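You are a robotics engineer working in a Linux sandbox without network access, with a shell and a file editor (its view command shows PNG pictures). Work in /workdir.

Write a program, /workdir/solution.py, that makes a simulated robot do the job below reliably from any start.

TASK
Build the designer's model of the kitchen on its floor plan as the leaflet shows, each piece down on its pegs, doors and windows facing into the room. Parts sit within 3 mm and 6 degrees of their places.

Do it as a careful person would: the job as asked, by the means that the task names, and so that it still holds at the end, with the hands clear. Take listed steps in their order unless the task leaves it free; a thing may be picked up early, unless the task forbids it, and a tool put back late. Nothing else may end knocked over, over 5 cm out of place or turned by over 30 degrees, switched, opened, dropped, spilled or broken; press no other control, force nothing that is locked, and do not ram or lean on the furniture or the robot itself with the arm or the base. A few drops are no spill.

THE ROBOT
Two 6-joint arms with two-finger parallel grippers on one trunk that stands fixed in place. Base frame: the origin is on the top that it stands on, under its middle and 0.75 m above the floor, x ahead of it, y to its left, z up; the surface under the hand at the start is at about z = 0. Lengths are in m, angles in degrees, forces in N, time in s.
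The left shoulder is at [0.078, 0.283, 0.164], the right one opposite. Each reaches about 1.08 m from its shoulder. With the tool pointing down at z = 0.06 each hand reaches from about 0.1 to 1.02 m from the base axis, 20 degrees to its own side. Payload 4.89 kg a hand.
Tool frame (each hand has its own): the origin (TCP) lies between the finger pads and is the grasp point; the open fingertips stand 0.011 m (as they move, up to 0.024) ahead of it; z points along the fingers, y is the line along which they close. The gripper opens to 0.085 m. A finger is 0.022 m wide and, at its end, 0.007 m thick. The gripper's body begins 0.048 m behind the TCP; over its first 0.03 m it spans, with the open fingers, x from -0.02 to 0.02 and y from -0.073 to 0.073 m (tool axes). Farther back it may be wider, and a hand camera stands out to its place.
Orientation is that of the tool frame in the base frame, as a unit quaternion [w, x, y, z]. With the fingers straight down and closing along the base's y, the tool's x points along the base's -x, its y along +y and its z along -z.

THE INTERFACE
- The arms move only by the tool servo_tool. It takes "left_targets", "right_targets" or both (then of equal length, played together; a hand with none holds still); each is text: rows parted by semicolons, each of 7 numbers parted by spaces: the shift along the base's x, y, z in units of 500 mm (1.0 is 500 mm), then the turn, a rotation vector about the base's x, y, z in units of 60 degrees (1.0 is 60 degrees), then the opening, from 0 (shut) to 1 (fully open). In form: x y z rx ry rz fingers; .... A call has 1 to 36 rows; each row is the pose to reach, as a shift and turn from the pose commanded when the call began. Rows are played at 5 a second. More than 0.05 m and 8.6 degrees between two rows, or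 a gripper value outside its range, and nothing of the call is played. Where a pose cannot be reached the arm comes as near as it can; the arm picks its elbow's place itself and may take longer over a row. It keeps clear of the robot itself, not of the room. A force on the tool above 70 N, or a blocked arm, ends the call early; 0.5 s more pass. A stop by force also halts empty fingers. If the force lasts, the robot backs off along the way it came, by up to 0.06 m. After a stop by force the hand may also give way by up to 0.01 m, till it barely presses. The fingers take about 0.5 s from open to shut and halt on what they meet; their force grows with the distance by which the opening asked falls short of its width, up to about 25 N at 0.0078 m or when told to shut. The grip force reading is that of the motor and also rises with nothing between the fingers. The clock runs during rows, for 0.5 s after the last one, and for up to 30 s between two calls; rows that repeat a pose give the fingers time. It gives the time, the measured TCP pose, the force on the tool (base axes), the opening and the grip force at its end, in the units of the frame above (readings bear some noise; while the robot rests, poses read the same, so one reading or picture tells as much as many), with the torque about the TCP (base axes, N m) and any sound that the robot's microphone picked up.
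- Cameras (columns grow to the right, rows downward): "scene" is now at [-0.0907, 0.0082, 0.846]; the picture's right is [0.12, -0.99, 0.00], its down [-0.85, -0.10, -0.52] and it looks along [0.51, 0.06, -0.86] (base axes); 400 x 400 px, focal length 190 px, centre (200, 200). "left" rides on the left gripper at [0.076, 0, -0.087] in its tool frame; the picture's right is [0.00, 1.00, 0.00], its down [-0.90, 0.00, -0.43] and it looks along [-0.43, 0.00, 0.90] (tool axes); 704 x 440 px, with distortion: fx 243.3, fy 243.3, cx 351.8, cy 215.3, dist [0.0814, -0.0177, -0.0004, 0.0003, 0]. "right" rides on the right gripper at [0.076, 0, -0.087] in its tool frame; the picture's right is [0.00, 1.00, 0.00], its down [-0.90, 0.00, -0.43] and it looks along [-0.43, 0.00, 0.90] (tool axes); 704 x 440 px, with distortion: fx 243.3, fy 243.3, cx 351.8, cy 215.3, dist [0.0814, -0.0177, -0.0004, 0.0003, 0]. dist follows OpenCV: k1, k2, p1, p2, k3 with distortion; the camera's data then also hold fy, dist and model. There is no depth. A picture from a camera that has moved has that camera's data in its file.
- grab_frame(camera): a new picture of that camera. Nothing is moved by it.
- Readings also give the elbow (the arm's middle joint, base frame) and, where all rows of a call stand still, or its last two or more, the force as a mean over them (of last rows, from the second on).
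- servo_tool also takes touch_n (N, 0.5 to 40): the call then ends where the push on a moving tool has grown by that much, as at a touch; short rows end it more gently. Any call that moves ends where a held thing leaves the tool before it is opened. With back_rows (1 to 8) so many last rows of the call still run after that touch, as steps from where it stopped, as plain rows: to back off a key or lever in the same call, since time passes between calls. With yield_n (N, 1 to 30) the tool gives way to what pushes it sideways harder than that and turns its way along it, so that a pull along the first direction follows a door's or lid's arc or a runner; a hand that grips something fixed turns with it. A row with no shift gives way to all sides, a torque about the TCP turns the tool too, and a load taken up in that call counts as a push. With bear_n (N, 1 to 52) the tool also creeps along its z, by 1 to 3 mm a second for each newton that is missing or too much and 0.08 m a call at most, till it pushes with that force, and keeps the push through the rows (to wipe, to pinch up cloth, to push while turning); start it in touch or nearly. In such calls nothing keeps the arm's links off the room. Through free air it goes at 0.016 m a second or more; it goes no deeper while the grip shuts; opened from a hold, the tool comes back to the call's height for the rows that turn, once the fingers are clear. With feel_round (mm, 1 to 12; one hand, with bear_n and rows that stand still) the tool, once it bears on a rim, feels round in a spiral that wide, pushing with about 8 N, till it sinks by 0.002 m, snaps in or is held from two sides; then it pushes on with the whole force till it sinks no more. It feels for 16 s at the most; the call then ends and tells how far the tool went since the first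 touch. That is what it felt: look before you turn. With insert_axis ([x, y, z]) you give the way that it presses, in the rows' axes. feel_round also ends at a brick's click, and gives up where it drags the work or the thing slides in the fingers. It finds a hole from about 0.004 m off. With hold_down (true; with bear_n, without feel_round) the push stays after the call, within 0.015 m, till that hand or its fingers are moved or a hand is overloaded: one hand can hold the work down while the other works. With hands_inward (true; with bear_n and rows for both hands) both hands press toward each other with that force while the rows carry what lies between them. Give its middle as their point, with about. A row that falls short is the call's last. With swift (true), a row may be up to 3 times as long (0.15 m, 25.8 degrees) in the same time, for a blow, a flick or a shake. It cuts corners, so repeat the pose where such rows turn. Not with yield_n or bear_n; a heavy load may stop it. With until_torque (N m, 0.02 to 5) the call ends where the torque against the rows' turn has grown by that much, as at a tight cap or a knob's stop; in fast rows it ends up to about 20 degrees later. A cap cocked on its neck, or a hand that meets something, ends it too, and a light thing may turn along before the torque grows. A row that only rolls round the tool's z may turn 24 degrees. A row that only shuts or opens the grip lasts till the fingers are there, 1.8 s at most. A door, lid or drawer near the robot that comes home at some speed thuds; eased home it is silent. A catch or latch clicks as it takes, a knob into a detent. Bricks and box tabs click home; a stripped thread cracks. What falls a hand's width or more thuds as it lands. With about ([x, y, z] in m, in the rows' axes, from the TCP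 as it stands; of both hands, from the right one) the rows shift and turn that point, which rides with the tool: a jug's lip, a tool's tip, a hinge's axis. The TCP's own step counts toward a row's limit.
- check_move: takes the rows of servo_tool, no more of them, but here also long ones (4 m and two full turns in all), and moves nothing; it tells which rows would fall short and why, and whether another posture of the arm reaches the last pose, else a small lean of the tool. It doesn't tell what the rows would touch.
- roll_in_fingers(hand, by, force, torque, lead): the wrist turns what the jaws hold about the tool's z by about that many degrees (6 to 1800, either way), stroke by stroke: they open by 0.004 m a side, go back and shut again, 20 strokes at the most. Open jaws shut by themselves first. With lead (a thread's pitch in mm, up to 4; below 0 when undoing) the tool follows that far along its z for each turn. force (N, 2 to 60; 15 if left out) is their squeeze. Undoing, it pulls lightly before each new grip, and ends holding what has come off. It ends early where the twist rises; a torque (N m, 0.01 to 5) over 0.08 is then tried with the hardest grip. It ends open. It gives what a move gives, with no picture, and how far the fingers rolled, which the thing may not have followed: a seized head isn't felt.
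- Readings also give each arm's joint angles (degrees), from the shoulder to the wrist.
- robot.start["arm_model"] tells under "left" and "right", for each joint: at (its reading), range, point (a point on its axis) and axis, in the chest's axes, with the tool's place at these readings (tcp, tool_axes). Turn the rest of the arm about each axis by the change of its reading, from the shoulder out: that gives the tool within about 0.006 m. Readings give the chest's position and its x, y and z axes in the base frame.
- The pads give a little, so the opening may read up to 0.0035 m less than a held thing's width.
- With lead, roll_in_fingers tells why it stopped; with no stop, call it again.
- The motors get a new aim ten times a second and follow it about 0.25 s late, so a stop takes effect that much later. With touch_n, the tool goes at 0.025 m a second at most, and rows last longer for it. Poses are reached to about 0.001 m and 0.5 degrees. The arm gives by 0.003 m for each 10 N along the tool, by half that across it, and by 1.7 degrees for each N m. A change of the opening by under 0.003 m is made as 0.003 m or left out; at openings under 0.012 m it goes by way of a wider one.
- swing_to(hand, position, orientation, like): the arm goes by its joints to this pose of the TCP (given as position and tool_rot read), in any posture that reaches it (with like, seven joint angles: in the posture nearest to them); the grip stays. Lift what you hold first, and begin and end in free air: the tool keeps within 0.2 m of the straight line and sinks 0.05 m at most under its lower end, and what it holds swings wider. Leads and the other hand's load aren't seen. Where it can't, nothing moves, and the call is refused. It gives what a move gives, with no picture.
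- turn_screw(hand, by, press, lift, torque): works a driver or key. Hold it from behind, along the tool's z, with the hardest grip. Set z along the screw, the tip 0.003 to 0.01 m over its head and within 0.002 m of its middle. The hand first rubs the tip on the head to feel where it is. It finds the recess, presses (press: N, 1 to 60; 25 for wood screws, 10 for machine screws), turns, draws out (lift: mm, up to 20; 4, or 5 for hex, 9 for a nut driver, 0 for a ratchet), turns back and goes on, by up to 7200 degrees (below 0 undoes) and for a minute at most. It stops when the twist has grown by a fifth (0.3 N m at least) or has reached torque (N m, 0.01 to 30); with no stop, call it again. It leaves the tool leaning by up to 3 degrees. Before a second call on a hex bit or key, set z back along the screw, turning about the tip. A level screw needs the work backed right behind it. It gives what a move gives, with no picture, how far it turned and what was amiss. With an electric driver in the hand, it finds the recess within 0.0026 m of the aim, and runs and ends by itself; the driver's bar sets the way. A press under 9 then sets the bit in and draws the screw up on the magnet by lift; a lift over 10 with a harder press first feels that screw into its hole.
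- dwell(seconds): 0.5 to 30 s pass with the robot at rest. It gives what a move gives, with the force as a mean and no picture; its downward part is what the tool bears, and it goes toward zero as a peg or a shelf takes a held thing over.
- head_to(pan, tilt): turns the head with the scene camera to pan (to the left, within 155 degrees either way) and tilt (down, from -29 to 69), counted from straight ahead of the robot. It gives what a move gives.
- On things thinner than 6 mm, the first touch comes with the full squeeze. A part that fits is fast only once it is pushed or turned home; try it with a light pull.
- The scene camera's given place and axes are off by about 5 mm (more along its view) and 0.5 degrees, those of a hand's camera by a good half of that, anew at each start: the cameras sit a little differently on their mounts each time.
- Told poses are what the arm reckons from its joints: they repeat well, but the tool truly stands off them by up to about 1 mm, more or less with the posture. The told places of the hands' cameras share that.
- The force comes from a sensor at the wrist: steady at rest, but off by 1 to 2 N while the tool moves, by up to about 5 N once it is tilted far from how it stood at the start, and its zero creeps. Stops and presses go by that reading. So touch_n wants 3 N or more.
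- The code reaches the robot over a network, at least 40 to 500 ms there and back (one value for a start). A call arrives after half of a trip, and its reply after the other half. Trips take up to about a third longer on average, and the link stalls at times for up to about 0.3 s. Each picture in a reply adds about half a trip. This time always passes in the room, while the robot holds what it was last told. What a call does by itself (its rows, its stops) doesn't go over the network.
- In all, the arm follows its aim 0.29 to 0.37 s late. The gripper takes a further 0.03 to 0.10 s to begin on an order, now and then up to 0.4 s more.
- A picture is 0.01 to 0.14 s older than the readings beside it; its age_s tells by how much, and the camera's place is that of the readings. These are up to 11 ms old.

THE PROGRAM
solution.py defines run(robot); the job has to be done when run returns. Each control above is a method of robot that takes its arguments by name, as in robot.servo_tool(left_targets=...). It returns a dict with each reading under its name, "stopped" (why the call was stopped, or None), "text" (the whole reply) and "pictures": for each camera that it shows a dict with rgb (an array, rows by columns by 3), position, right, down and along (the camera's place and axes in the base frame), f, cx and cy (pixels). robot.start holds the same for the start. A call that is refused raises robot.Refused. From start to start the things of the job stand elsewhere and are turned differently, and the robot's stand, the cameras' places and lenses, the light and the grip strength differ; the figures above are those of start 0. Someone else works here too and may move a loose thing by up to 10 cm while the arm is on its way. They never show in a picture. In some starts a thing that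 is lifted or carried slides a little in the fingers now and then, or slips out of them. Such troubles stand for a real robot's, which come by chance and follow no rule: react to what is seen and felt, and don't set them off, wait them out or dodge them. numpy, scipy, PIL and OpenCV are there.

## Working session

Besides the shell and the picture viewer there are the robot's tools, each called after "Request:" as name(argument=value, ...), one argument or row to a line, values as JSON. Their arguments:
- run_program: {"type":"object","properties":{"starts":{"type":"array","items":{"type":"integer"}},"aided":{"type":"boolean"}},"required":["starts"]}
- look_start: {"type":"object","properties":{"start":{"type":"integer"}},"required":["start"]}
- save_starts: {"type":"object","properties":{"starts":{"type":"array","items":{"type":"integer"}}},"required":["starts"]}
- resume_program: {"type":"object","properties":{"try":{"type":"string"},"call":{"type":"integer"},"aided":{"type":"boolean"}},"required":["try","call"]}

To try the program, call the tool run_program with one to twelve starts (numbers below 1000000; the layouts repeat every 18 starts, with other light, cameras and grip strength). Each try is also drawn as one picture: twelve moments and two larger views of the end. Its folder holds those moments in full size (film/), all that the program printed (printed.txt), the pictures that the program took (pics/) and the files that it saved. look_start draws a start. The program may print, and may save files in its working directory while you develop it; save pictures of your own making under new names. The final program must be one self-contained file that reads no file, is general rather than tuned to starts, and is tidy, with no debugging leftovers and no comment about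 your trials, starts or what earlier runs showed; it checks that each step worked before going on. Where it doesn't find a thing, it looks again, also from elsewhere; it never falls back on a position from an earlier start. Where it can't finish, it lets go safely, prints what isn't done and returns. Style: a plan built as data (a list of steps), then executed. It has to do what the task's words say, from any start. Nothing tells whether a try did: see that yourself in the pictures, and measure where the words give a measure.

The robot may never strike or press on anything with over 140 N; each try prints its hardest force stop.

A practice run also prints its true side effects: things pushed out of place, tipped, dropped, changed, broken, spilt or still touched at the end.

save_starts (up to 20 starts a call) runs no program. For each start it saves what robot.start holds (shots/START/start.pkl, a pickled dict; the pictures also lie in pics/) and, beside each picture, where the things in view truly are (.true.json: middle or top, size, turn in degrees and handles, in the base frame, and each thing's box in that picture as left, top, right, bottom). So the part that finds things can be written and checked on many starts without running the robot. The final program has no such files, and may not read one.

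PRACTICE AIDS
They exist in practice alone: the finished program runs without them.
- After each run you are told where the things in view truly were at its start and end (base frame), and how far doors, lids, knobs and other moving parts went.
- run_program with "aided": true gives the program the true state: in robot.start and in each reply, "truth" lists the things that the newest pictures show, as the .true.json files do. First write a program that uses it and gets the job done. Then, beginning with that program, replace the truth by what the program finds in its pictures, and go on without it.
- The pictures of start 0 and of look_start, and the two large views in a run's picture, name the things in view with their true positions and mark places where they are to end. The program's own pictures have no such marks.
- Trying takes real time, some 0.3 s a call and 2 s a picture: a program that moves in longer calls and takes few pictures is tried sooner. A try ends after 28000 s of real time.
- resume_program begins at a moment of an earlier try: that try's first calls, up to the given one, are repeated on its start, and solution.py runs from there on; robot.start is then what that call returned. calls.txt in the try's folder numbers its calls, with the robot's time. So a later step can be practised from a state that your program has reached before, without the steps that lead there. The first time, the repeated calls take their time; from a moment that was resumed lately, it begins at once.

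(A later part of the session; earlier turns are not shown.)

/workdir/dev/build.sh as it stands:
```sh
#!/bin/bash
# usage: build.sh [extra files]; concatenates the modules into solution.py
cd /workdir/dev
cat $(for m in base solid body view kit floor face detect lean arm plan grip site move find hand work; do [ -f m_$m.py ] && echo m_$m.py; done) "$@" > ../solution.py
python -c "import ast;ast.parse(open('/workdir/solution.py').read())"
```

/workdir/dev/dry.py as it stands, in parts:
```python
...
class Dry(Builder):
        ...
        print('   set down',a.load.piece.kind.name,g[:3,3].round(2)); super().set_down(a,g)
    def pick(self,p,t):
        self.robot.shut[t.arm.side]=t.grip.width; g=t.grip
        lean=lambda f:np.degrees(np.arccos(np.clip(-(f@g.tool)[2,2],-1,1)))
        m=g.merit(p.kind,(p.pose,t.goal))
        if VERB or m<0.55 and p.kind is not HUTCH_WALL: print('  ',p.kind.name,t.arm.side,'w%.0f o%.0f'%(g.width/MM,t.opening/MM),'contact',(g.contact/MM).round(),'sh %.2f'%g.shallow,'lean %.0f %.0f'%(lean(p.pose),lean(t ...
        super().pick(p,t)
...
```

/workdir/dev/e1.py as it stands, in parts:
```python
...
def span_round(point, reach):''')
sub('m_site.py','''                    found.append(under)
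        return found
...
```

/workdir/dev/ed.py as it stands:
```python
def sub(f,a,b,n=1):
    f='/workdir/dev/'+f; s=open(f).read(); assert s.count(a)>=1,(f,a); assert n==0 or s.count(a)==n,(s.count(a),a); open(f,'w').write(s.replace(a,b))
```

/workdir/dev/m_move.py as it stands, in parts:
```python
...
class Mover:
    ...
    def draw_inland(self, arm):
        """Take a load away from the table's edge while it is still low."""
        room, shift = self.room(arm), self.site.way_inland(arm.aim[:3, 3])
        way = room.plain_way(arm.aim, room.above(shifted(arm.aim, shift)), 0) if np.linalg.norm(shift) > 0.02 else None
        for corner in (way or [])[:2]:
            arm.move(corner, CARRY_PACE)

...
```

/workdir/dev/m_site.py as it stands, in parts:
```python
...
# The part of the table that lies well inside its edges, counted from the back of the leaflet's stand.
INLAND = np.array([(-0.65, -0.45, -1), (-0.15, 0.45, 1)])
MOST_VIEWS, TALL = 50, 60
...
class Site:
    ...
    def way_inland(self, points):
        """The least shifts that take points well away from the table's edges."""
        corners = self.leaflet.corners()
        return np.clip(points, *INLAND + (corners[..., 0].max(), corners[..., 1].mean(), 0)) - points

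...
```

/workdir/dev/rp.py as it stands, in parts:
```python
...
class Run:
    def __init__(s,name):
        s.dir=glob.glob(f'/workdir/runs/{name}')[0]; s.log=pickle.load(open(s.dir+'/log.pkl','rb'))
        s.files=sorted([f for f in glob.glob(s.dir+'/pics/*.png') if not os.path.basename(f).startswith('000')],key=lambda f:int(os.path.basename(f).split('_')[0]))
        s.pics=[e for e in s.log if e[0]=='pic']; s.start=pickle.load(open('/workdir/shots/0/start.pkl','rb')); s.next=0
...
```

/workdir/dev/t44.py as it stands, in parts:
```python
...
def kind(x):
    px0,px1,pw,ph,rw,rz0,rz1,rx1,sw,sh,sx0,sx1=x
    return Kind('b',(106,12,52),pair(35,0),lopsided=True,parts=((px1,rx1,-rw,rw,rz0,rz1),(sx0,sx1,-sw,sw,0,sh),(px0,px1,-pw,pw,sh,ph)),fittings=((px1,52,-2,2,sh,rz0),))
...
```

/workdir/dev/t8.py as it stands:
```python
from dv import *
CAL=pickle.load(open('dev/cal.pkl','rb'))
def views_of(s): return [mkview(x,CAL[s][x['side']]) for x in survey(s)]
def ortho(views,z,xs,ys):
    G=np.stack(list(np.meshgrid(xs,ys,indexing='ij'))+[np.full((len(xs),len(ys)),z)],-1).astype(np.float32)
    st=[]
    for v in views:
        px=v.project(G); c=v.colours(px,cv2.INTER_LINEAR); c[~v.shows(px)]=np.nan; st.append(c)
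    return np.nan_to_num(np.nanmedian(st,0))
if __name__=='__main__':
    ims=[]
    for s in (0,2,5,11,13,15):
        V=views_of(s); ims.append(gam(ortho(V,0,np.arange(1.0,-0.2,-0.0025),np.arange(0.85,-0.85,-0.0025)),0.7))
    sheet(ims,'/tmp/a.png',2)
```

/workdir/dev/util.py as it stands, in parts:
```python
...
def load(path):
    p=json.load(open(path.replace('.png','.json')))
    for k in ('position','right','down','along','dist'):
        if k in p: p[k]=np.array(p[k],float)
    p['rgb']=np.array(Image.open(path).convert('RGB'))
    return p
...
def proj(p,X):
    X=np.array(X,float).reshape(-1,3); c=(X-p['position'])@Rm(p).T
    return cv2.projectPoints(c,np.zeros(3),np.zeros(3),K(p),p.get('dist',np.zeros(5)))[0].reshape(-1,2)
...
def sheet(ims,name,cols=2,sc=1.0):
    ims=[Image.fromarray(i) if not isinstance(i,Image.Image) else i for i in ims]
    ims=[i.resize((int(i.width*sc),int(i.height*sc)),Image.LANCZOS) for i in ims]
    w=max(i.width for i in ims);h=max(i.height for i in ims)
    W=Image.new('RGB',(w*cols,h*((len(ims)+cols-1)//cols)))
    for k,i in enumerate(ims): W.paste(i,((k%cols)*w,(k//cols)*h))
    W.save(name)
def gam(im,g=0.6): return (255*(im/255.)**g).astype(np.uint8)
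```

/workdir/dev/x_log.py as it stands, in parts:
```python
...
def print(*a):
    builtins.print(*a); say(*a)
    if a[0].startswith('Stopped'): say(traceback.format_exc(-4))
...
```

View /workdir/o.png

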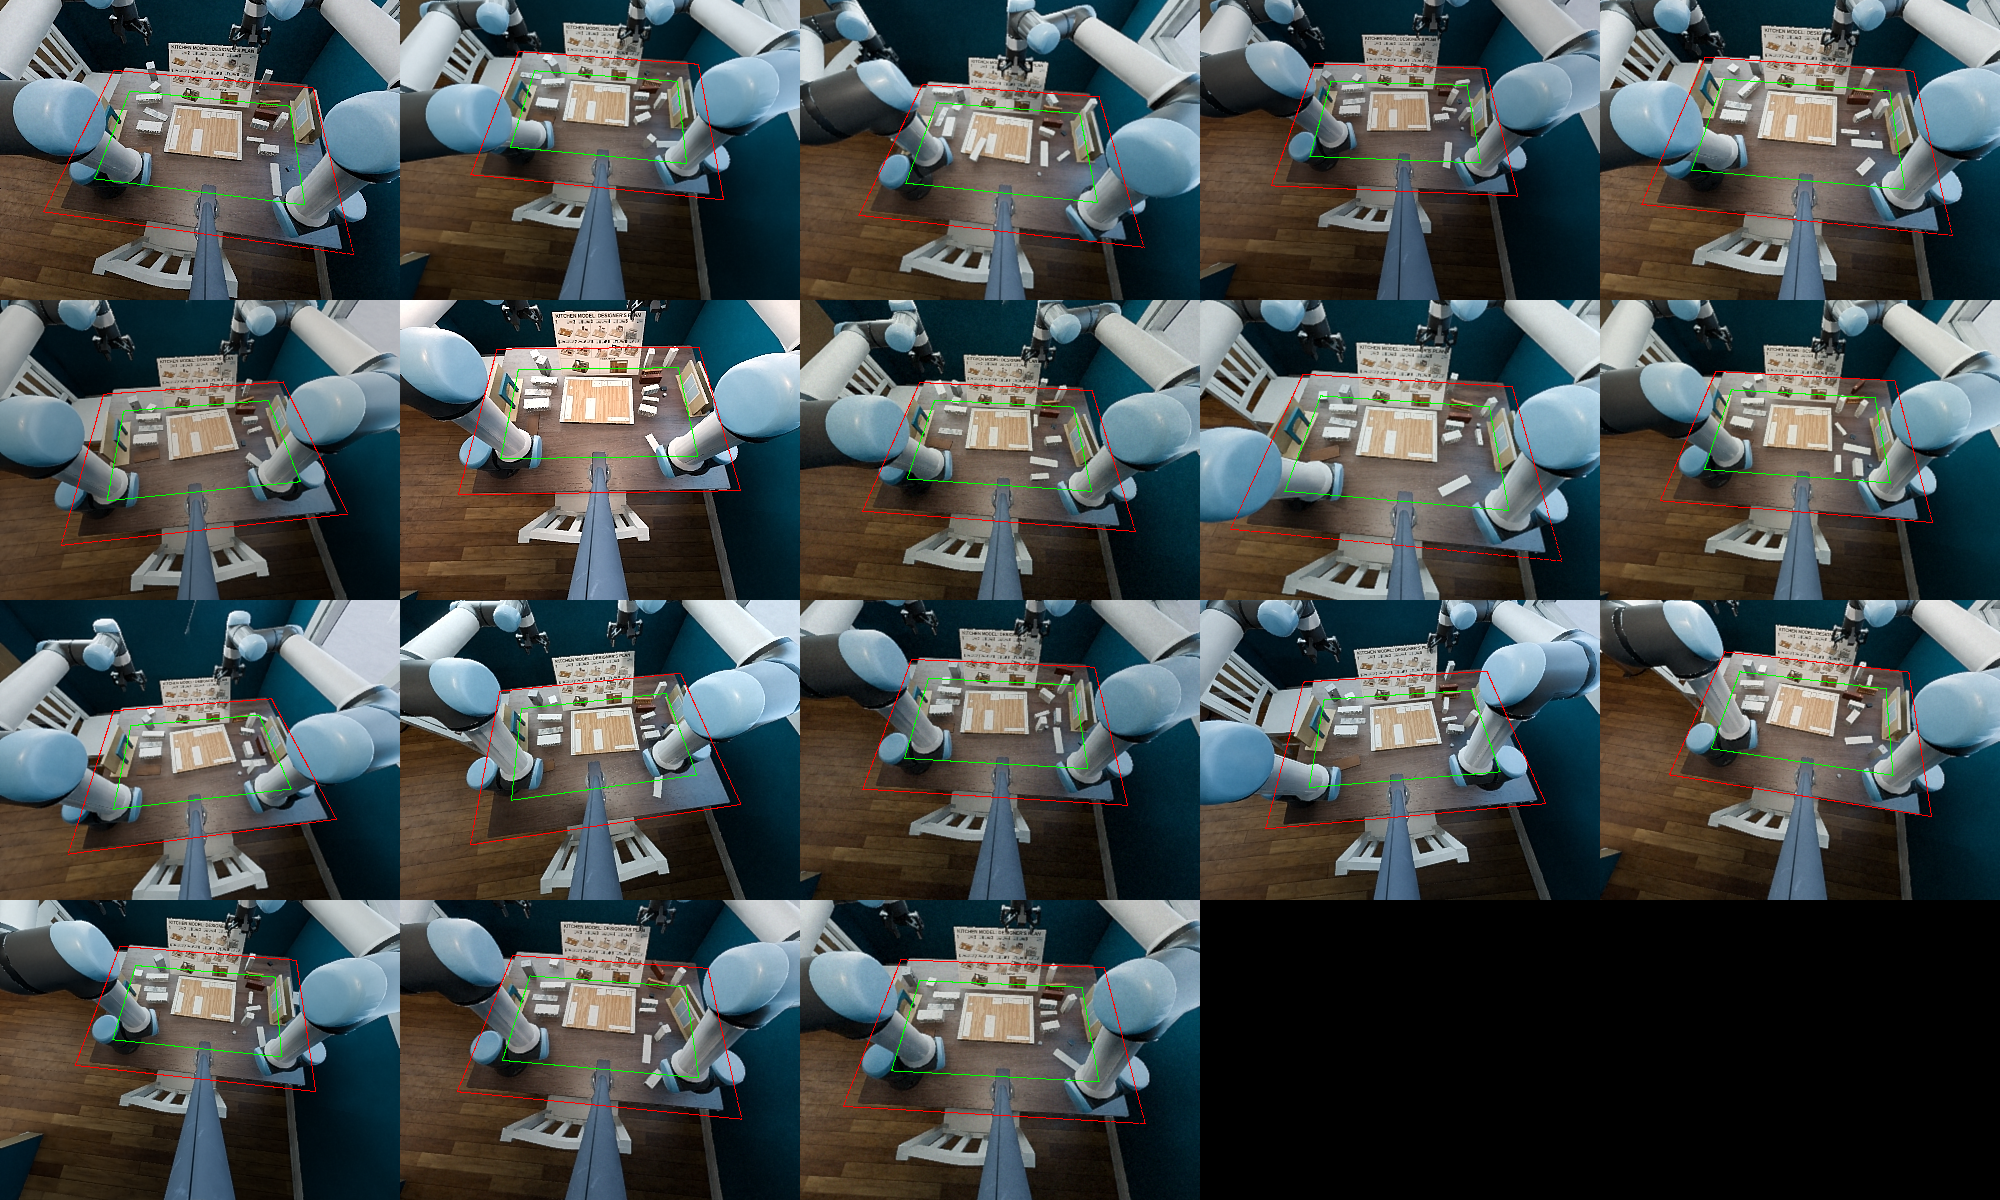

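```bash
sleep 60; cat /tmp/d0 /tmp/d1; ps aux | grep dry.py | head
```

```text
layout 9
   pedal bin right w16 o32 contact [ 0. -1. 15.] sh 0.14 lean 33 33 merit 0.52 park [0] shun 0
   set down pedal bin [ 0.28 -0.32  0.  ]
  cpu 124 robot 1346
layout 11
   pantry right w27 o43 contact [  0.  -9. 106.] sh 0.03 lean 33 33 merit 0.40 park [0] shun 0
   set down pantry [ 0.33 -0.42  0.  ]
   crown molding right w33 o49 contact [-24.   0.   9.] sh 0.48 lean 22 22 merit -0.28 park [0] shun 0
   set down crown molding [ 0.53 -0.4   0.  ]
   island top left w55 o71 contact [0. 1. 7.] sh 0.54 lean 22 22 merit 0.31 park [0] shun 0
   set down island top [0.43 0.28 0.  ]
   pedal bin right w16 o26 contact [ 0. -1. 15.] sh 0.14 lean 33 33 merit 0.52 park [0] shun 0
   set down pedal bin [ 0.28 -0.32  0.  ]
  cpu 310 robot 1467
layout 5
   crown molding left w33 o49 contact [-23.   0.   9.] sh 0.34 lean 12 12 merit -0.02 park [0] shun 0
   set down crown molding [ 0.35 -0.32  0.  ]
  cpu 153 robot 1288
layout 3
   beadboard niche right w18 o28 contact [-20.   0.  16.] sh 0.05 lean 22 22 merit 0.29 park [0] shun 0
   set down beadboard niche [ 0.33 -0.22  0.  ]
   crown molding right w33 o49 contact [49.  0.  9.] sh 0.48 lean 22 22 merit -0.51 park [0] shun 0
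   set down crown molding [ 0.33 -0.27  0.  ]
   island top left w55 o71 contact [  0. -47.   7.] sh 0.97 lean 33 33 merit -1.32 park [0] shun 0
   set down island top [0.3  0.35 0.  ]
  cpu 277 robot 1458
layout 16
   island top left w55 o71 contact [  0. -57.   8.] sh 0.54 lean 22 22 merit -0.70 park [0] shun 0
   set down island top [0.28 0.33 0.  ]
  cpu 179 robot 1359
layout 17
   crown molding right w33 o49 contact [1. 0. 9.] sh 0.48 lean 22 22 merit 0.36 park [0] shun 0
   set down crown molding [ 0.35 -0.22  0.  ]
  cpu 105 robot 1322
agent    11730  0.0  0.0   4320  2636 ?        S    02:00   0:00 grep dry.py
```

```bash
cd /workdir/dev; export OMP_NUM_THREADS=1 OPENBLAS_NUM_THREADS=1; python - <<'E'
from ed import sub
sub('m_site.py','[(-0.65, -0.45, -1), (-0.15, 0.45, 1)]','[(-0.65, -0.43, -1), (-0.15, 0.43, 1)]')
sub('dry.py','''    def pick(self,p,t):''','''    def draw_inland(self,a):
        p=a.aim[:3,3].copy(); w=self.site.way_inland(p); super().draw_inland(a)
        if np.linalg.norm(w)>0.02: print('   inland',a.load.piece.kind.name,p.round(2),w.round(2),(a.aim[:3,3]-p).round(2))
    def pick(self,p,t):''')
E
cd ..; (python dev/dry.py 9 > /tmp/d0 2>&1 &) ; python dev/dry.py 1 > /tmp/d1 2>&1; sleep 15; cat /tmp/d0 /tmp/d1
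```

```text
layout 9
   inland fridge cupboard [0.67 0.33 0.04] [-0.1  0.   0. ] [-0.1   0.    0.01]
   inland knee wall [ 0.63 -0.31  0.06] [-0.07  0.    0.  ] [-0.07  0.    0.07]
   pedal bin right w16 o32 contact [ 0. -1. 15.] sh 0.14 lean 33 33 merit 0.52 park [0] shun 0
   set down pedal bin [ 0.28 -0.32  0.  ]
  cpu 162 robot 1346
layout 1
   inland fridge cupboard [0.66 0.4  0.04] [-0.09  0.    0.  ] [-0.09 -0.    0.01]
   crown molding right w33 o49 contact [-59.   0.   9.] sh 0.48 lean 22 22 merit -0.53 park [0] shun 0
   set down crown molding [ 0.28 -0.27  0.  ]
   inland pedal bin [ 0.6  -0.37  0.04] [-0.03  0.    0.  ] [-0.03  0.    0.04]
   inland microwave [ 0.61 -0.24  0.04] [-0.04  0.    0.  ] [-0.04 -0.    0.11]
  cpu 239 robot 1353
```

```bash
cd /workdir; mkdir -p dev/old/v040; cp dev/m_*.py dev/old/v040/; dev/build.sh x_log.py; python -c "import ast;ast.parse(open('solution.py').read())"
```

```text
(no output)
```

Request:
run_program(
  starts=[214,215,217,219,225,231],
)

```text
start 214: the program ran to its end; ended at 2061 s after 930 calls; force stops 0; side effects: none; picture: runs/040_start214/film.png
truly, at the start (base frame, m): model floor middle [0.369, 0.036, 0.013], turned -91.0 degrees; model drawer chest middle [0.026, -0.217, 0.028], turned 140.0 degrees; model beadboard niche middle [0.366, -0.204, 0.017], turned -88.0 degrees; model china cupboard middle [0.405, -0.211, 0.024], turned -93.0 degrees; model pantry middle [0.551, -0.358, 0.066], turned -49.0 degrees; model pantry middle [0.224, -0.256, 0.066], turned -69.0 degrees; model crown molding middle [0.166, -0.199, 0.006], turned 175.0 degrees; model fridge middle [0.556, 0.45, 0.052], turned 107.0 degrees; model fridge cupboard middle [0.641, 0.332,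 0.016], turned -98.0 degrees; model island base middle [0.32, 0.303, 0.025], turned -179.0 degrees; model sink unit middle [0.472, 0.303, 0.024], turned -175.0 degrees; model sink counter middle [0.405, 0.338, 0.012], turned -180.0 degrees; model microwave middle [0.466, -0.234, 0.009], turned -20.0 degrees; model hutch wall middle [0.326, 0.507, 0.078], turned -3.0 degrees; model arch middle [0.324, 0.457, 0.078], turned -3.0 degrees; model patio door wall middle [0.341, -0.37, 0.071], turned -70.0 degrees
truly, at the end (base frame, m): model floor middle [0.369, 0.036, 0.013], turned -91.0 degrees; model drawer chest middle [0.462, -0.056, 0.048], turned -91.0 degrees; model beadboard niche middle [0.469, -0.056, 0.087], turned -92.0 degrees; model china cupboard middle [0.467, -0.056, 0.121], turned -91.0 degrees; model pantry middle [0.461, -0.11, 0.086], turned -91.0 degrees; model pantry middle [0.463, -0.001, 0.086], turned -91.0 degrees; model crown molding middle [0.462, -0.056, 0.151], turned -91.0 degrees; model fridge middle [0.459, 0.04, 0.072], turned -91.0 degrees; model fridge cupboard middle [0.46, 0.039, 0.134], turned -91.0 degrees; model island base middle [0.314, 0.07, 0.045], turned -91.0 degrees; model island top middle [0.315, 0.07, 0.068], turned 89.0 degrees; model sink unit middle [0.321, 0.178, 0.044], turned -91.0 degrees; model sink counter middle [0.321, 0.178, 0.073], turned -91.0 degrees; model microwave middle [0.369, 0.179, 0.08], turned -91.0 degrees; model pedal bin middle [0.434, 0.174, 0.032], turned -162.0 degrees; model hutch wall middle [0.487, -0.026, 0.09], turned -91.0 degrees
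Trouble: the pantry seems to be held the wrong way round.
The kitchen is built.

start 215: the program ran to its end; ended at 2407 s after 932 calls; force stops 0; side effects: none; picture: runs/040_start215/film.png
truly, at the start (base frame, m): model floor middle [0.348, 0.037, 0.013], turned -91.0 degrees; model drawer chest middle [0.298, -0.214, 0.028], turned -76.0 degrees; model beadboard niche middle [0.376, -0.216, 0.017], turned -85.0 degrees; model china cupboard middle [0.426, -0.214, 0.024], turned -95.0 degrees; model pantry middle [0.406, -0.303, 0.066], turned -159.0 degrees; model pantry middle [0.585, -0.232, 0.066], turned 51.0 degrees; model crown molding middle [0.144, -0.289, 0.006], turned -128.0 degrees; model fridge middle [0.548, 0.513, 0.052], turned 14.0 degrees; model fridge cupboard middle [0.538, 0.404, 0.016], turned -12.0 degrees; model island base middle [0.332, 0.361, 0.025], turned -176.0 degrees; model island top middle [0.207, 0.358, 0.005], turned -89.0 degrees; model sink unit middle [0.45, 0.303, 0.024], turned -179.0 degrees; model sink counter middle [0.395, 0.33, 0.012], turned -179.0 degrees; model hutch wall middle [0.349, 0.523, 0.078], turned -6.0 degrees; model arch middle [0.343, 0.474, 0.078], turned -6.0 degrees; model patio door wall middle [0.363, -0.416, 0.071], turned -90.0 degrees
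truly, at the end (base frame, m): model floor middle [0.348, 0.037, 0.013], turned -91.0 degrees; model drawer chest middle [0.442, -0.054, 0.048], turned -91.0 degrees; model beadboard niche middle [0.45, -0.054, 0.087], turned -91.0 degrees; model china cupboard middle [0.448, -0.053, 0.121], turned -91.0 degrees; model pantry middle [0.443, 0.001, 0.086], turned -91.0 degrees; model pantry middle [0.442, -0.108, 0.086], turned -91.0 degrees; model crown molding middle [0.442, -0.053, 0.151], turned -91.0 degrees; model fridge middle [0.439, 0.042, 0.072], turned -91.0 degrees; model fridge cupboard middle [0.439, 0.042, 0.134], turned -91.0 degrees; model island base middle [0.294, 0.071, 0.045], turned -91.0 degrees; model island top middle [0.294, 0.072, 0.068], turned -91.0 degrees; model sink unit middle [0.299, 0.179, 0.044], turned -91.0 degrees; model sink counter middle [0.299, 0.179, 0.073], turned -91.0 degrees; model microwave middle [0.348, 0.179, 0.08], turned -91.0 degrees; model hutch wall middle [0.467, -0.024, 0.09], turned 89.0 degrees; model arch middle [0.469, 0.149, 0.09], turned -91.0 degrees
Trouble: the beadboard niche isn't where it was.
Trouble: the right arm fell short.
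Trouble: the arch has left the fingers.
The kitchen is built.

start 217: the program ran to its end; ended at 2119 s after 911 calls; force stops 0; side effects: none; picture: runs/040_start217/film.png
truly, at the start (base frame, m): model floor middle [0.364, 0.051, 0.013], turned -91.0 degrees; model drawer chest middle [0.278, -0.197, 0.028], turned 118.0 degrees; model beadboard niche middle [0.349, -0.204, 0.017], turned -83.0 degrees; model china cupboard middle [0.42, -0.194, 0.024], turned -91.0 degrees; model pantry middle [0.14, -0.214, 0.066], turned -40.0 degrees; model pantry middle [0.369, -0.286, 0.066], turned -92.0 degrees; model crown molding middle [0.152, -0.341, 0.006], turned -86.0 degrees; model fridge middle [0.566, 0.331, 0.052], turned 43.0 degrees; model fridge cupboard middle [0.66, 0.401, 0.016], turned 77.0 degrees; model island base middle [0.327, 0.329, 0.025], turned 177.0 degrees; model island top middle [0.244, 0.343, 0.005], turned -8.0 degrees; model sink unit middle [0.473, 0.325, 0.024], turned -172.0 degrees; model sink counter middle [0.525, 0.483, 0.012], turned -5.0 degrees; model microwave middle [0.607, -0.237, 0.009], turned -129.0 degrees; model pedal bin middle [0.6, -0.366, 0.012], turned -66.0 degrees; model hutch wall middle [0.334, 0.503, 0.078], turned -4.0 degrees
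truly, at the end (base frame, m): model floor middle [0.364, 0.051, 0.013], turned -91.0 degrees; model drawer chest middle [0.457, -0.041, 0.048], turned -91.0 degrees; model beadboard niche middle [0.465, -0.041, 0.087], turned -91.0 degrees; model china cupboard middle [0.463, -0.041, 0.121], turned -92.0 degrees; model pantry middle [0.457, -0.095, 0.086], turned -91.0 degrees; model pantry middle [0.459, 0.014, 0.086], turned -91.0 degrees; model crown molding middle [0.457, -0.041, 0.151], turned -91.0 degrees; model fridge middle [0.455, 0.055, 0.072], turned -92.0 degrees; model fridge cupboard middle [0.455, 0.055, 0.134], turned -91.0 degrees; model island base middle [0.31, 0.085, 0.045], turned -91.0 degrees; model island top middle [0.31, 0.085, 0.068], turned 88.0 degrees; model sink unit middle [0.316, 0.192, 0.044], turned -91.0 degrees; model sink counter middle [0.315, 0.192, 0.073], turned -91.0 degrees; model microwave middle [0.363, 0.193, 0.08], turned -91.0 degrees; model pedal bin middle [0.429, 0.189, 0.032], turned 53.0 degrees; model hutch wall middle [0.482, -0.011, 0.09], turned 89.0 degrees
Trouble: the crown molding can't be taken.
The kitchen is built.

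start 219: the program ran to its end; ended at 2352 s after 961 calls; force stops 0; side effects: none; picture: runs/040_start219/film.png
truly, at the start (base frame, m): model floor middle [0.351, 0.041, 0.013], turned -88.0 degrees; model drawer chest middle [0.302, -0.201, 0.028], turned -80.0 degrees; model beadboard niche middle [0.363, -0.257, 0.017], turned -97.0 degrees; model china cupboard middle [0.554, -0.352, 0.024], turned 102.0 degrees; model pantry middle [0.311, -0.329, 0.066], turned -168.0 degrees; model pantry middle [0.421, -0.265, 0.066], turned 148.0 degrees; model crown molding middle [0.1, -0.227, 0.006], turned -10.0 degrees; model fridge middle [0.537, 0.488, 0.052], turned 57.0 degrees; model fridge cupboard middle [0.579, 0.327, 0.016], turned -26.0 degrees; model island base middle [0.331, 0.323, 0.025], turned -175.0 degrees; model island top middle [0.189, 0.353, 0.005], turned -9.0 degrees; model sink unit middle [0.493, 0.337, 0.024], turned -173.0 degrees; model sink counter middle [0.407, 0.32, 0.012], turned -171.0 degrees; model microwave middle [0.43, -0.329, 0.009], turned 111.0 degrees; model hutch wall middle [0.353, 0.51, 0.078], turned 0.0 degrees; model arch middle [0.353, 0.46, 0.078], turned 0.0 degrees
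truly, at the end (base frame, m): model floor middle [0.351, 0.041, 0.013], turned -88.0 degrees; model drawer chest middle [0.45, -0.044, 0.048], turned -88.0 degrees; model beadboard niche middle [0.458, -0.044, 0.087], turned -88.0 degrees; model china cupboard middle [0.456, -0.044, 0.121], turned -88.0 degrees; model pantry middle [0.452, -0.099, 0.086], turned -88.0 degrees; model pantry middle [0.448, 0.01, 0.086], turned -87.0 degrees; model crown molding middle [0.45, -0.044, 0.151], turned -88.0 degrees; model fridge middle [0.442, 0.051, 0.072], turned -87.0 degrees; model fridge cupboard middle [0.442, 0.051, 0.134], turned -88.0 degrees; model island base middle [0.295, 0.072, 0.045], turned -88.0 degrees; model island top middle [0.295, 0.072, 0.068], turned 92.0 degrees; model sink unit middle [0.295, 0.18, 0.044], turned -87.0 degrees; model sink counter middle [0.295, 0.179, 0.073], turned -87.0 degrees; model microwave middle [0.343, 0.184, 0.08], turned -88.0 degrees; model pedal bin middle [0.408, 0.183, 0.032], turned 53.0 degrees; model hutch wall middle [0.473, -0.013, 0.09], turned -88.0 degrees
The kitchen is built.

start 225: the program ran to its end; ended at 2167 s after 961 calls; force stops 0; side effects: none; picture: runs/040_start225/film.png
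truly, at the start (base frame, m): model floor middle [0.337, 0.04, 0.013], turned -90.0 degrees; model drawer chest middle [0.126, -0.259, 0.028], turned -2.0 degrees; model beadboard niche middle [0.333, -0.187, 0.017], turned 37.0 degrees; model china cupboard middle [0.136, -0.163, 0.024], turned -1.0 degrees; model pantry middle [0.465, -0.184, 0.066], turned -122.0 degrees; model pantry middle [0.444, -0.295, 0.066], turned -132.0 degrees; model crown molding middle [0.23, -0.27, 0.006], turned -99.0 degrees; model fridge middle [0.542, 0.356, 0.052], turned 69.0 degrees; model fridge cupboard middle [0.668, 0.332, 0.016], turned -63.0 degrees; model island base middle [0.327, 0.353, 0.025], turned 171.0 degrees; model island top middle [0.229, 0.345, 0.005], turned -13.0 degrees; model sink unit middle [0.474, 0.325, 0.024], turned -174.0 degrees; model sink counter middle [0.412, 0.307, 0.012], turned 175.0 degrees; model microwave middle [0.297, -0.254, 0.009], turned 156.0 degrees; model hutch wall middle [0.399, 0.537, 0.078], turned 4.0 degrees; model arch middle [0.402, 0.487, 0.078], turned 4.0 degrees
truly, at the end (base frame, m): model floor middle [0.337, 0.04, 0.013], turned -90.0 degrees; model drawer chest middle [0.433, -0.049, 0.048], turned -90.0 degrees; model beadboard niche middle [0.44, -0.049, 0.087], turned -90.0 degrees; model china cupboard middle [0.438, -0.049, 0.121], turned -90.0 degrees; model pantry middle [0.432, 0.005, 0.086], turned -90.0 degrees; model pantry middle [0.433, -0.104, 0.086], turned -90.0 degrees; model crown molding middle [0.433, -0.049, 0.151], turned -90.0 degrees; model fridge middle [0.428, 0.046, 0.072], turned -90.0 degrees; model fridge cupboard middle [0.429, 0.046, 0.134], turned -90.0 degrees; model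 island base middle [0.282, 0.073, 0.045], turned -90.0 degrees; model island top middle [0.282, 0.073, 0.068], turned 90.0 degrees; model sink unit middle [0.286, 0.181, 0.044], turned -90.0 degrees; model sink counter middle [0.286, 0.181, 0.073], turned -90.0 degrees; model microwave middle [0.335, 0.183, 0.08], turned -90.0 degrees; model hutch wall middle [0.456, -0.019, 0.09], turned 90.0 degrees; model arch middle [0.457, 0.153, 0.09], turned 90.0 degrees
Trouble: the sink counter has left the fingers.
The kitchen is built.

start 231: the program ran to its end; ended at 2072 s after 932 calls; force stops 0; side effects: none; picture: runs/040_start231/film.png
truly, at the start (base frame, m): model floor middle [0.357, 0.027, 0.013], turned -92.0 degrees; model beadboard niche middle [0.381, -0.241, 0.017], turned -6.0 degrees; model china cupboard middle [0.303, -0.25, 0.024], turned 104.0 degrees; model pantry middle [0.596, -0.226, 0.066], turned -94.0 degrees; model pantry middle [0.222, -0.209, 0.066], turned 169.0 degrees; model crown molding middle [0.143, -0.3, 0.006], turned 7.0 degrees; model fridge middle [0.557, 0.325, 0.052], turned 130.0 degrees; model fridge cupboard middle [0.483, 0.454, 0.016], turned 87.0 degrees; model island base middle [0.324, 0.299, 0.025], turned -175.0 degrees; model island top middle [0.222, 0.338, 0.005], turned 0.0 degrees; model sink unit middle [0.465, 0.326, 0.024], turned -175.0 degrees; model sink counter middle [0.39, 0.332, 0.012], turned -178.0 degrees; model microwave middle [0.657, -0.374, 0.009], turned -51.0 degrees; model hutch wall middle [0.288, 0.494, 0.078], turned 0.0 degrees; model arch middle [0.289, 0.444, 0.078], turned 0.0 degrees; model patio door wall middle [0.356, -0.372, 0.071], turned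 -89.0 degrees
truly, at the end (base frame, m): model floor middle [0.357, 0.027, 0.013], turned -92.0 degrees; model drawer chest middle [0.45, -0.066, 0.048], turned -92.0 degrees; model beadboard niche middle [0.457, -0.066, 0.087], turned -92.0 degrees; model china cupboard middle [0.455, -0.066, 0.121], turned -92.0 degrees; model pantry middle [0.447, -0.12, 0.086], turned -92.0 degrees; model pantry middle [0.452, -0.011, 0.086], turned -92.0 degrees; model crown molding middle [0.449, -0.066, 0.151], turned -92.0 degrees; model fridge middle [0.448, 0.029, 0.072], turned -92.0 degrees; model fridge cupboard middle [0.449, 0.029, 0.134], turned -92.0 degrees; model island base middle [0.304, 0.062, 0.045], turned -92.0 degrees; model island top middle [0.304, 0.062, 0.068], turned -92.0 degrees; model sink unit middle [0.312, 0.169, 0.044], turned -92.0 degrees; model sink counter middle [0.312, 0.169, 0.073], turned -92.0 degrees; model microwave middle [0.36, 0.17, 0.08], turned -92.0 degrees; model pedal bin middle [0.425, 0.164, 0.032], turned -40.0 degrees; model hutch wall middle [0.474, -0.036, 0.09], turned 88.0 degrees
The kitchen is built.
```

```bash
cd /workdir; ls runs/040_start214 runs/040_start214/film; for s in 214 215 217 219 225 231; do echo == $s; grep -E "Trouble|SOUND|limit|face .* False|set down|examine|detect|end cpu|isn't down|watch" runs/040_start$s/trace.txt | cut -c1-170; echo pushes failed: $(grep -c "push False" runs/040_start$s/trace.txt); done
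```

```text
runs/040_start214:
calls.txt
film
film.png
log.pkl
pics
printed.txt
solution.py
trace.txt

runs/040_start214/film:
00_0s.png
01_69s.png
02_178s.png
03_257s.png
04_359s.png
05_495s.png
06_756s.png
07_1037s.png
08_1276s.png
09_1491s.png
10_1848s.png
11_2061s.png
== 214
  674 Trouble: the pantry seems to be held the wrong way round.
  687   set down [0.38,-0.22,0.0]
  723 examine pantry True 0.97 -> 0.92 [0.37,-0.22,0.06] true-est None
 1232   set down [0.28,0.33,0.0]
 1272 examine island top True 0.85 -> 0.92 [0.27,0.32,0.0] true-est None
 2061 end cpu 506 pics 245
pushes failed: 2
== 215
  351 Trouble: the beadboard niche isn't where it was.
  371 examine beadboard niche False 0.82 -> 0.26 [0.38,-0.22,0.01] true-est None
  390 detect [0.16,0.6,-0.44,0.0] missing [] [('balus', 81, '[0.533,-0.26,0.026]', '[0.0,0.0,1.0]'), ('beadb', 91, '[0.287,-0.229,0.013]', '[0.0,0.0,1.0]'), ('beadb', 91,
  839   set down [0.38,-0.25,0.0]
  856 Trouble: the right arm fell short.
  864   set down [0.35,-0.27,0.0]
  912 examine crown molding True 0.97 -> 0.90 [0.35,-0.28,0.01] true-est None
 1299   set down [0.45,-0.25,0.0]
 1346 examine balustrade True 0.77 -> 0.77 [0.45,-0.25,0.03] true-est None
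 1923 SOUND .0]] head pan, tilt: [3.3, 62.0] heard: thud stopped in row 18 (left hand): the held thing left the 
 1924 Trouble: the arch has left the fingers.
 1937 detect [0.16,0.6,0.16,0.6] missing [] [('patio', 75, '[0.363,-0.417,0.07]', '[0.0,0.0,1.0]'), ('arch', 95, '[0.376,0.39,0.07]', '[0.0,0.0,1.0]'), ('arch', 95, '[0.3
 1978 examine arch True 0.96 -> 0.96 [0.38,0.39,0.07] true-est None
 2407 end cpu 511 pics 245
pushes failed: 0
== 217
  697 Trouble: the crown molding can't be taken.
  755 examine crown molding True 0.93 -> 0.91 [0.15,-0.34,0.01] true-est None
  800   set down [0.28,-0.27,0.0]
  843 examine crown molding True 0.95 -> 0.92 [0.28,-0.28,0.01] true-est None
 1195   set down [0.53,-0.27,0.0]
 1232 examine balustrade True 0.83 -> 0.86 [0.53,-0.28,0.03] true-est None
 2119 end cpu 782 pics 242
pushes failed: 2
== 219
  369   set down [0.33,-0.22,0.0]
  410 examine beadboard niche True 0.93 -> 0.90 [0.33,-0.22,0.01] true-est None
  938   set down [0.35,-0.3,0.0]
  986 examine crown molding True 0.93 -> 0.90 [0.35,-0.3,0.01] true-est None
 1460   set down [0.3,0.35,0.0]
 1497 examine island top True 0.91 -> 0.92 [0.3,0.35,0.0] true-est None
 2352 end cpu 659 pics 251
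pushes failed: 1
== 225
 1235 SOUND .0]] head pan, tilt: [4.2, 64.2] heard: thud stopped in row 7 (left hand): the held thing left the t
 1236 Trouble: the sink counter has left the fingers.
 1250 detect [0.19,0.63,0.09,0.53] missing [] [('pedal', 86, '[0.145,-0.325,0.011]', '[0.0,0.0,1.0]'), ('sink ', 95, '[0.414,0.307,0.005]', '[0.0,0.0,1.0]'), ('sink ', 89
 1301 examine sink counter True 0.96 -> 0.88 [0.41,0.31,0.0] true-est None
 1409   set down [0.35,-0.3,0.0]
 1444 examine pedal bin True 0.86 -> 0.87 [0.35,-0.3,0.01] true-est None
 2167 end cpu 499 pics 258
pushes failed: 9
== 231
  778   set down [0.35,-0.27,0.0]
  829 examine crown molding True 0.92 -> 0.89 [0.35,-0.27,0.01] true-est None
 2072 end cpu 531 pics 250
pushes failed: 9
```

```bash
cd /workdir; python - <<'E'
from PIL import Image
im=Image.open('runs/040_start214/film.png'); print(im.size); print(Image.open('runs/040_start214/film/11_2061s.png').size)
E
sed -n '/PICK pantry/,/examine pantry/p' runs/040_start214/trace.txt | cut -c1-200 | head -30; grep -B6 -A4 "fell short" runs/040_start215/trace.txt | cut -c1-200; grep -B4 "can't be taken" runs/040_start217/trace.txt | cut -c1-200;  grep -A4 "can't be taken" runs/040_start217/trace.txt | cut -c1-200
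```

```text
(1280, 1000)
(640, 400)
  464 PICK pantry right [0.22,-0.26,0.06] w33 o49 contact [-0.0,0.0,112.0] lean 0 merit 0.94
  479   over 0.96 true-est None
  506   sight* 1.00 0.89 0.89/0.86/95 at [8.3,-9.0,145.0][0.1,0.1,-0.2] slid [0.1,-0.2,0.3][-0.2,0.2,0.0] true None
  512   sight* 0.96 0.86 0.91/0.95/127 at [8.3,-9.0,92.7][0.1,0.0,-0.2] slid [-0.2,-0.3,0.6][-0.2,0.1,0.0] true None
  521   sight* 0.98 0.88 0.72/0.84/109 at [-0.2,1.2,7.0][0.3,0.1,0.2] slid [0.1,-0.0,0.4][0.0,0.2,-0.0] true None
  530   push True [0.4,-0.3,0.5] 0.8 [0.8,0.0,-0.7] 0.6 [1.5,0.5,0.1] 0.4 [0.8,0.7,2.0] 1.7
  530   sight* 0.98 0.87 0.73/0.81/98 at [-0.0,0.9,0.3][-0.0,0.0,0.3] slid [0.4,0.1,0.0][0.1,0.2,-0.0] true None
  534   stands pantry True 1.00/1.00/29 [0.0,-0.1,-0.2][-0.1,0.1,0.1] looks 0 true None
  534 PICK china cupboard right [0.4,-0.21,0.02] w22 o38 contact [-0.0,0.0,32.0] lean 0 merit 0.98
  558   over 0.93 true-est None
  581   sight* 0.96 0.90 0.78/0.79/99 at [9.2,-0.5,52.1][-0.1,-0.2,-0.1] slid [0.3,-0.4,0.2][0.0,-0.1,0.1] true None
  586   sight* 0.93 0.88 0.94/0.95/137 at [8.4,0.3,16.3][-0.1,-0.2,0.1] slid [-0.3,-0.4,0.1][-0.1,-0.1,0.3] true None
  590   sight* 0.97 0.88 0.93/0.93/122 at [0.3,0.0,7.8][0.1,0.0,-0.2] slid [0.1,0.2,0.1][-0.1,-0.2,0.1] true None
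  600   push True [0.1,-0.4,0.2] -0.1 [0.5,-0.4,0.7] -0.3 [0.0,-1.0,1.4] -0.4 [-0.2,-1.2,4.9] 1.6
  600   sight* 0.96 0.88 0.91/0.92/116 at [0.2,0.2,0.3][0.2,-0.1,0.2] slid [0.2,0.0,0.4][-0.1,-0.2,0.0] true None
  604   stands china cupboard True 0.93/0.89/74 [0.1,0.1,0.3][-0.1,0.2,-0.0] looks 0 true None
  630 face pantry True looks 2
  630 PICK pantry right [0.55,-0.36,0.06] w33 o49 contact [-0.0,0.0,110.0] lean 0 merit 0.97
  640   over 0.97 true-est None
  665   sight* 0.97 0.83 0.91/0.83/99 at [8.3,-0.0,135.5][0.2,-0.2,-0.2] slid [-0.8,-0.4,-0.3][-0.1,-0.1,-0.0] true None
  674 Trouble: the pantry seems to be held the wrong way round.
  687   set down [0.38,-0.22,0.0]
  707 STOPPED stopped in row 5 (right hand): the force on the tool changed by as much as was asked; the commanded pose now lies on the
  723 examine pantry True 0.97 -> 0.92 [0.37,-0.22,0.06] true-est None
  731 PICK pantry right [0.37,-0.22,0.06] w33 o49 contact [-0.0,0.0,110.0] lean 0 merit 0.97
  745   over 0.91 true-est None
  771   sight* 0.98 0.83 0.91/0.77/95 SLID 0.98/0.96/96 at [9.3,-0.3,136.1][0.1,-0.1,0.4] slid [0.5,-0.5,-0.5][-0.1,0.3,-0.0] true None
  780   sight* 0.92 0.84 0.77/0.83/137 at [8.2,-0.0,16.0][-0.1,-0.2,-0.2] slid [0.1,0.1,-0.3][0.0,0.2,-0.0] true None
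  784   sight* 0.89 0.82 0.89/0.92/126 at [0.6,-0.5,8.8][0.1,-0.4,-0.0] slid [0.1,-0.7,-0.0][-0.0,-0.1,0.1] true None
  794   push True [0.1,-0.7,0.3] 0.9 [0.4,-0.9,2.2] 1.8 [-0.2,-1.1,-0.7] -0.0 [-1.5,-0.6,5.6] 2.0
  796   push True [0.3,-0.6,-0.6] -0.2 [0.1,-0.2,-0.4] -0.3 [0.3,0.0,-0.1] -0.4 [-1.1,0.2,5.4] 2.0
  796   sight* 0.86 0.82 0.96/0.95/121 at [-0.4,0.2,0.3][-0.4,0.1,-0.1] slid [0.1,0.0,-1.8][-0.1,0.1,-0.0] true None
  801   stands pantry True 1.00/1.00/63 [-0.8,-0.7,0.6][-0.4,0.2,-0.1] looks 0 true None
  801 PICK crown molding right [0.14,-0.29,0.01] w33 o49 contact [1.0,0.0,9.0] lean 22 merit 0.36
  832   over 0.97 true-est None
  839   set down [0.38,-0.25,0.0]
  856 Trouble: the right arm fell short.
  864   set down [0.35,-0.27,0.0]
  884 STOPPED stopped in row 25 (right hand): the force on the tool changed by as much as was asked; the commanded pose now lies on th
  912 examine crown molding True 0.97 -> 0.90 [0.35,-0.28,0.01] true-est None
  912 PICK crown molding right [0.35,-0.28,0.01] w33 o49 contact [-0.0,0.0,7.0] lean 0 merit 0.97
  682   sight* 0.82 0.85 0.91/0.83/129 at [0.5,0.4,8.7][0.1,-0.7,-0.1] slid [-0.0,-0.2,-0.2][-0.1,-0.4,0.1] true None
  692   push True [-0.4,-0.6,0.1] 0.4 [-0.3,-0.2,0.6] 0.2 [-0.2,-0.7,0.5] -0.0 [-0.9,-0.5,2.6] 1.1
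  692   sight* 0.83 0.85 0.96/0.98/114 at [0.4,-0.0,-0.3][0.0,-0.2,-0.1] slid [0.3,-0.5,-0.6][-0.1,-0.2,0.1] true None
  697   stands pantry True 1.00/1.00/64 [-0.5,-0.2,0.1][-0.1,0.2,-0.2] looks 0 true None
  697 Trouble: the crown molding can't be taken.
  697 Trouble: the crown molding can't be taken.
  755 examine crown molding True 0.93 -> 0.91 [0.15,-0.34,0.01] true-est None
  755 PICK crown molding right [0.15,-0.34,0.01] w33 o49 contact [-62.0,0.0,10.0] lean 22 merit -0.81
  794   over 0.95 true-est None
  800   set down [0.28,-0.27,0.0]
```

View /workdir/runs/040_start215/film.png

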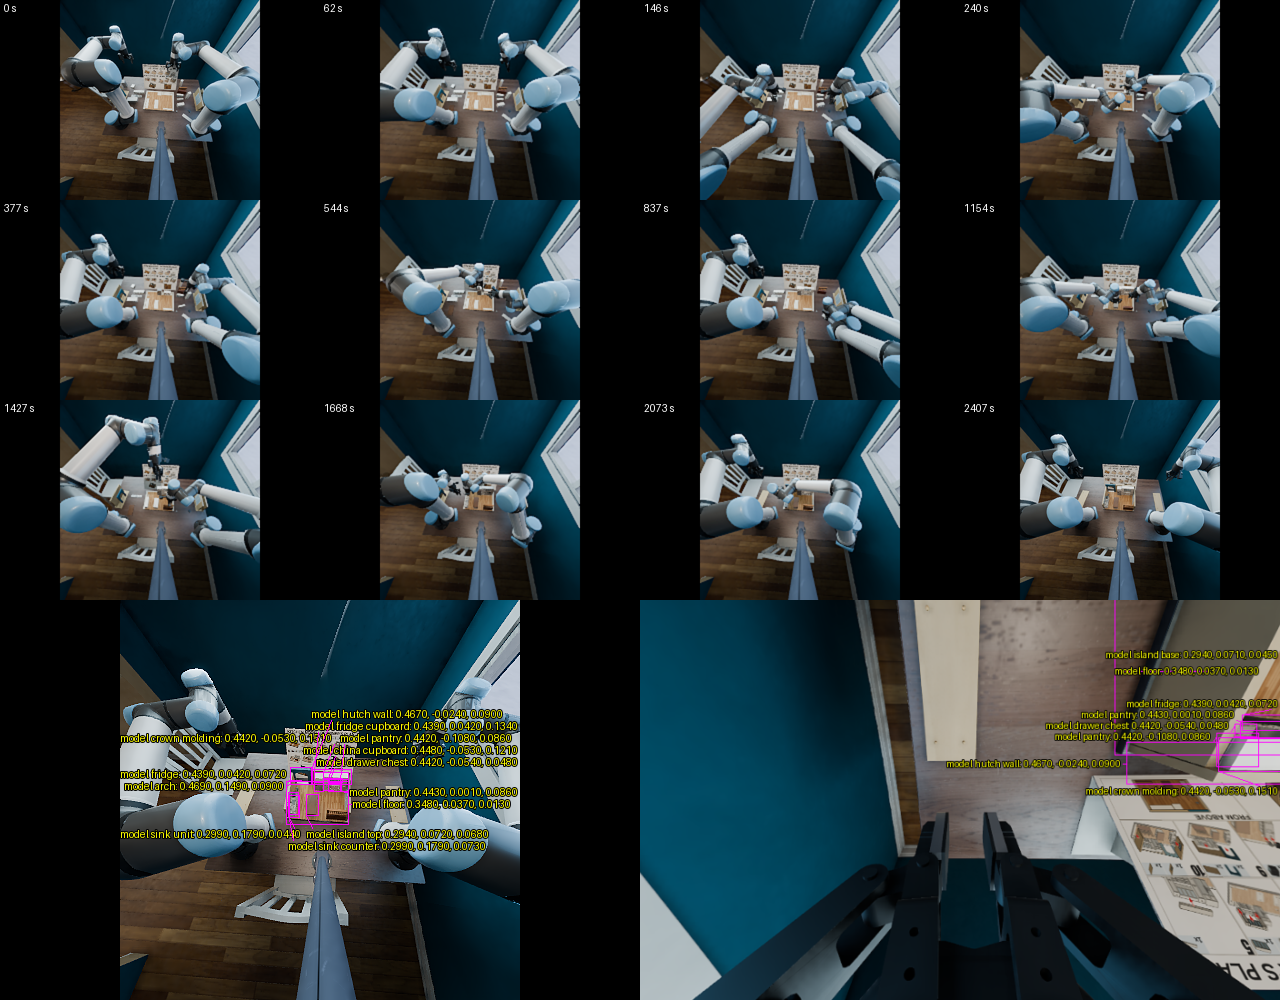

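```bash
cd /workdir; cat > dev/fin.py <<'E'
import sys,glob,os
sys.path.insert(0,'/workdir/dev')
from util import *
ims=[]
for d in sys.argv[1:]:
    fs=sorted([f for f in glob.glob(d+'/pics/*.png')],key=lambda f:int(os.path.basename(f).split('_')[0]))
    c=[]
    for f in fs[-7:]:
        p=load(f); 
        if p['position'][2]>0.2: c.append(p)
    for p in c[-3:]:
        u=proj(p,[(0.36,0.04,0.06)])[0]; x=int(np.clip(u[0]-220,0,704-440)); im=gam(p['rgb'][:400,x:x+440],0.75).copy()
        cv2.putText(im,d.split('start')[1],(5,20),0,0.7,(255,255,0),2); ims.append(im)
sheet(ims,'/workdir/o.png',6 if len(ims)>12 else 3 if len(ims)<7 else 6,0.75)
E
python dev/fin.py runs/040_*
```

```text
(no output)
```

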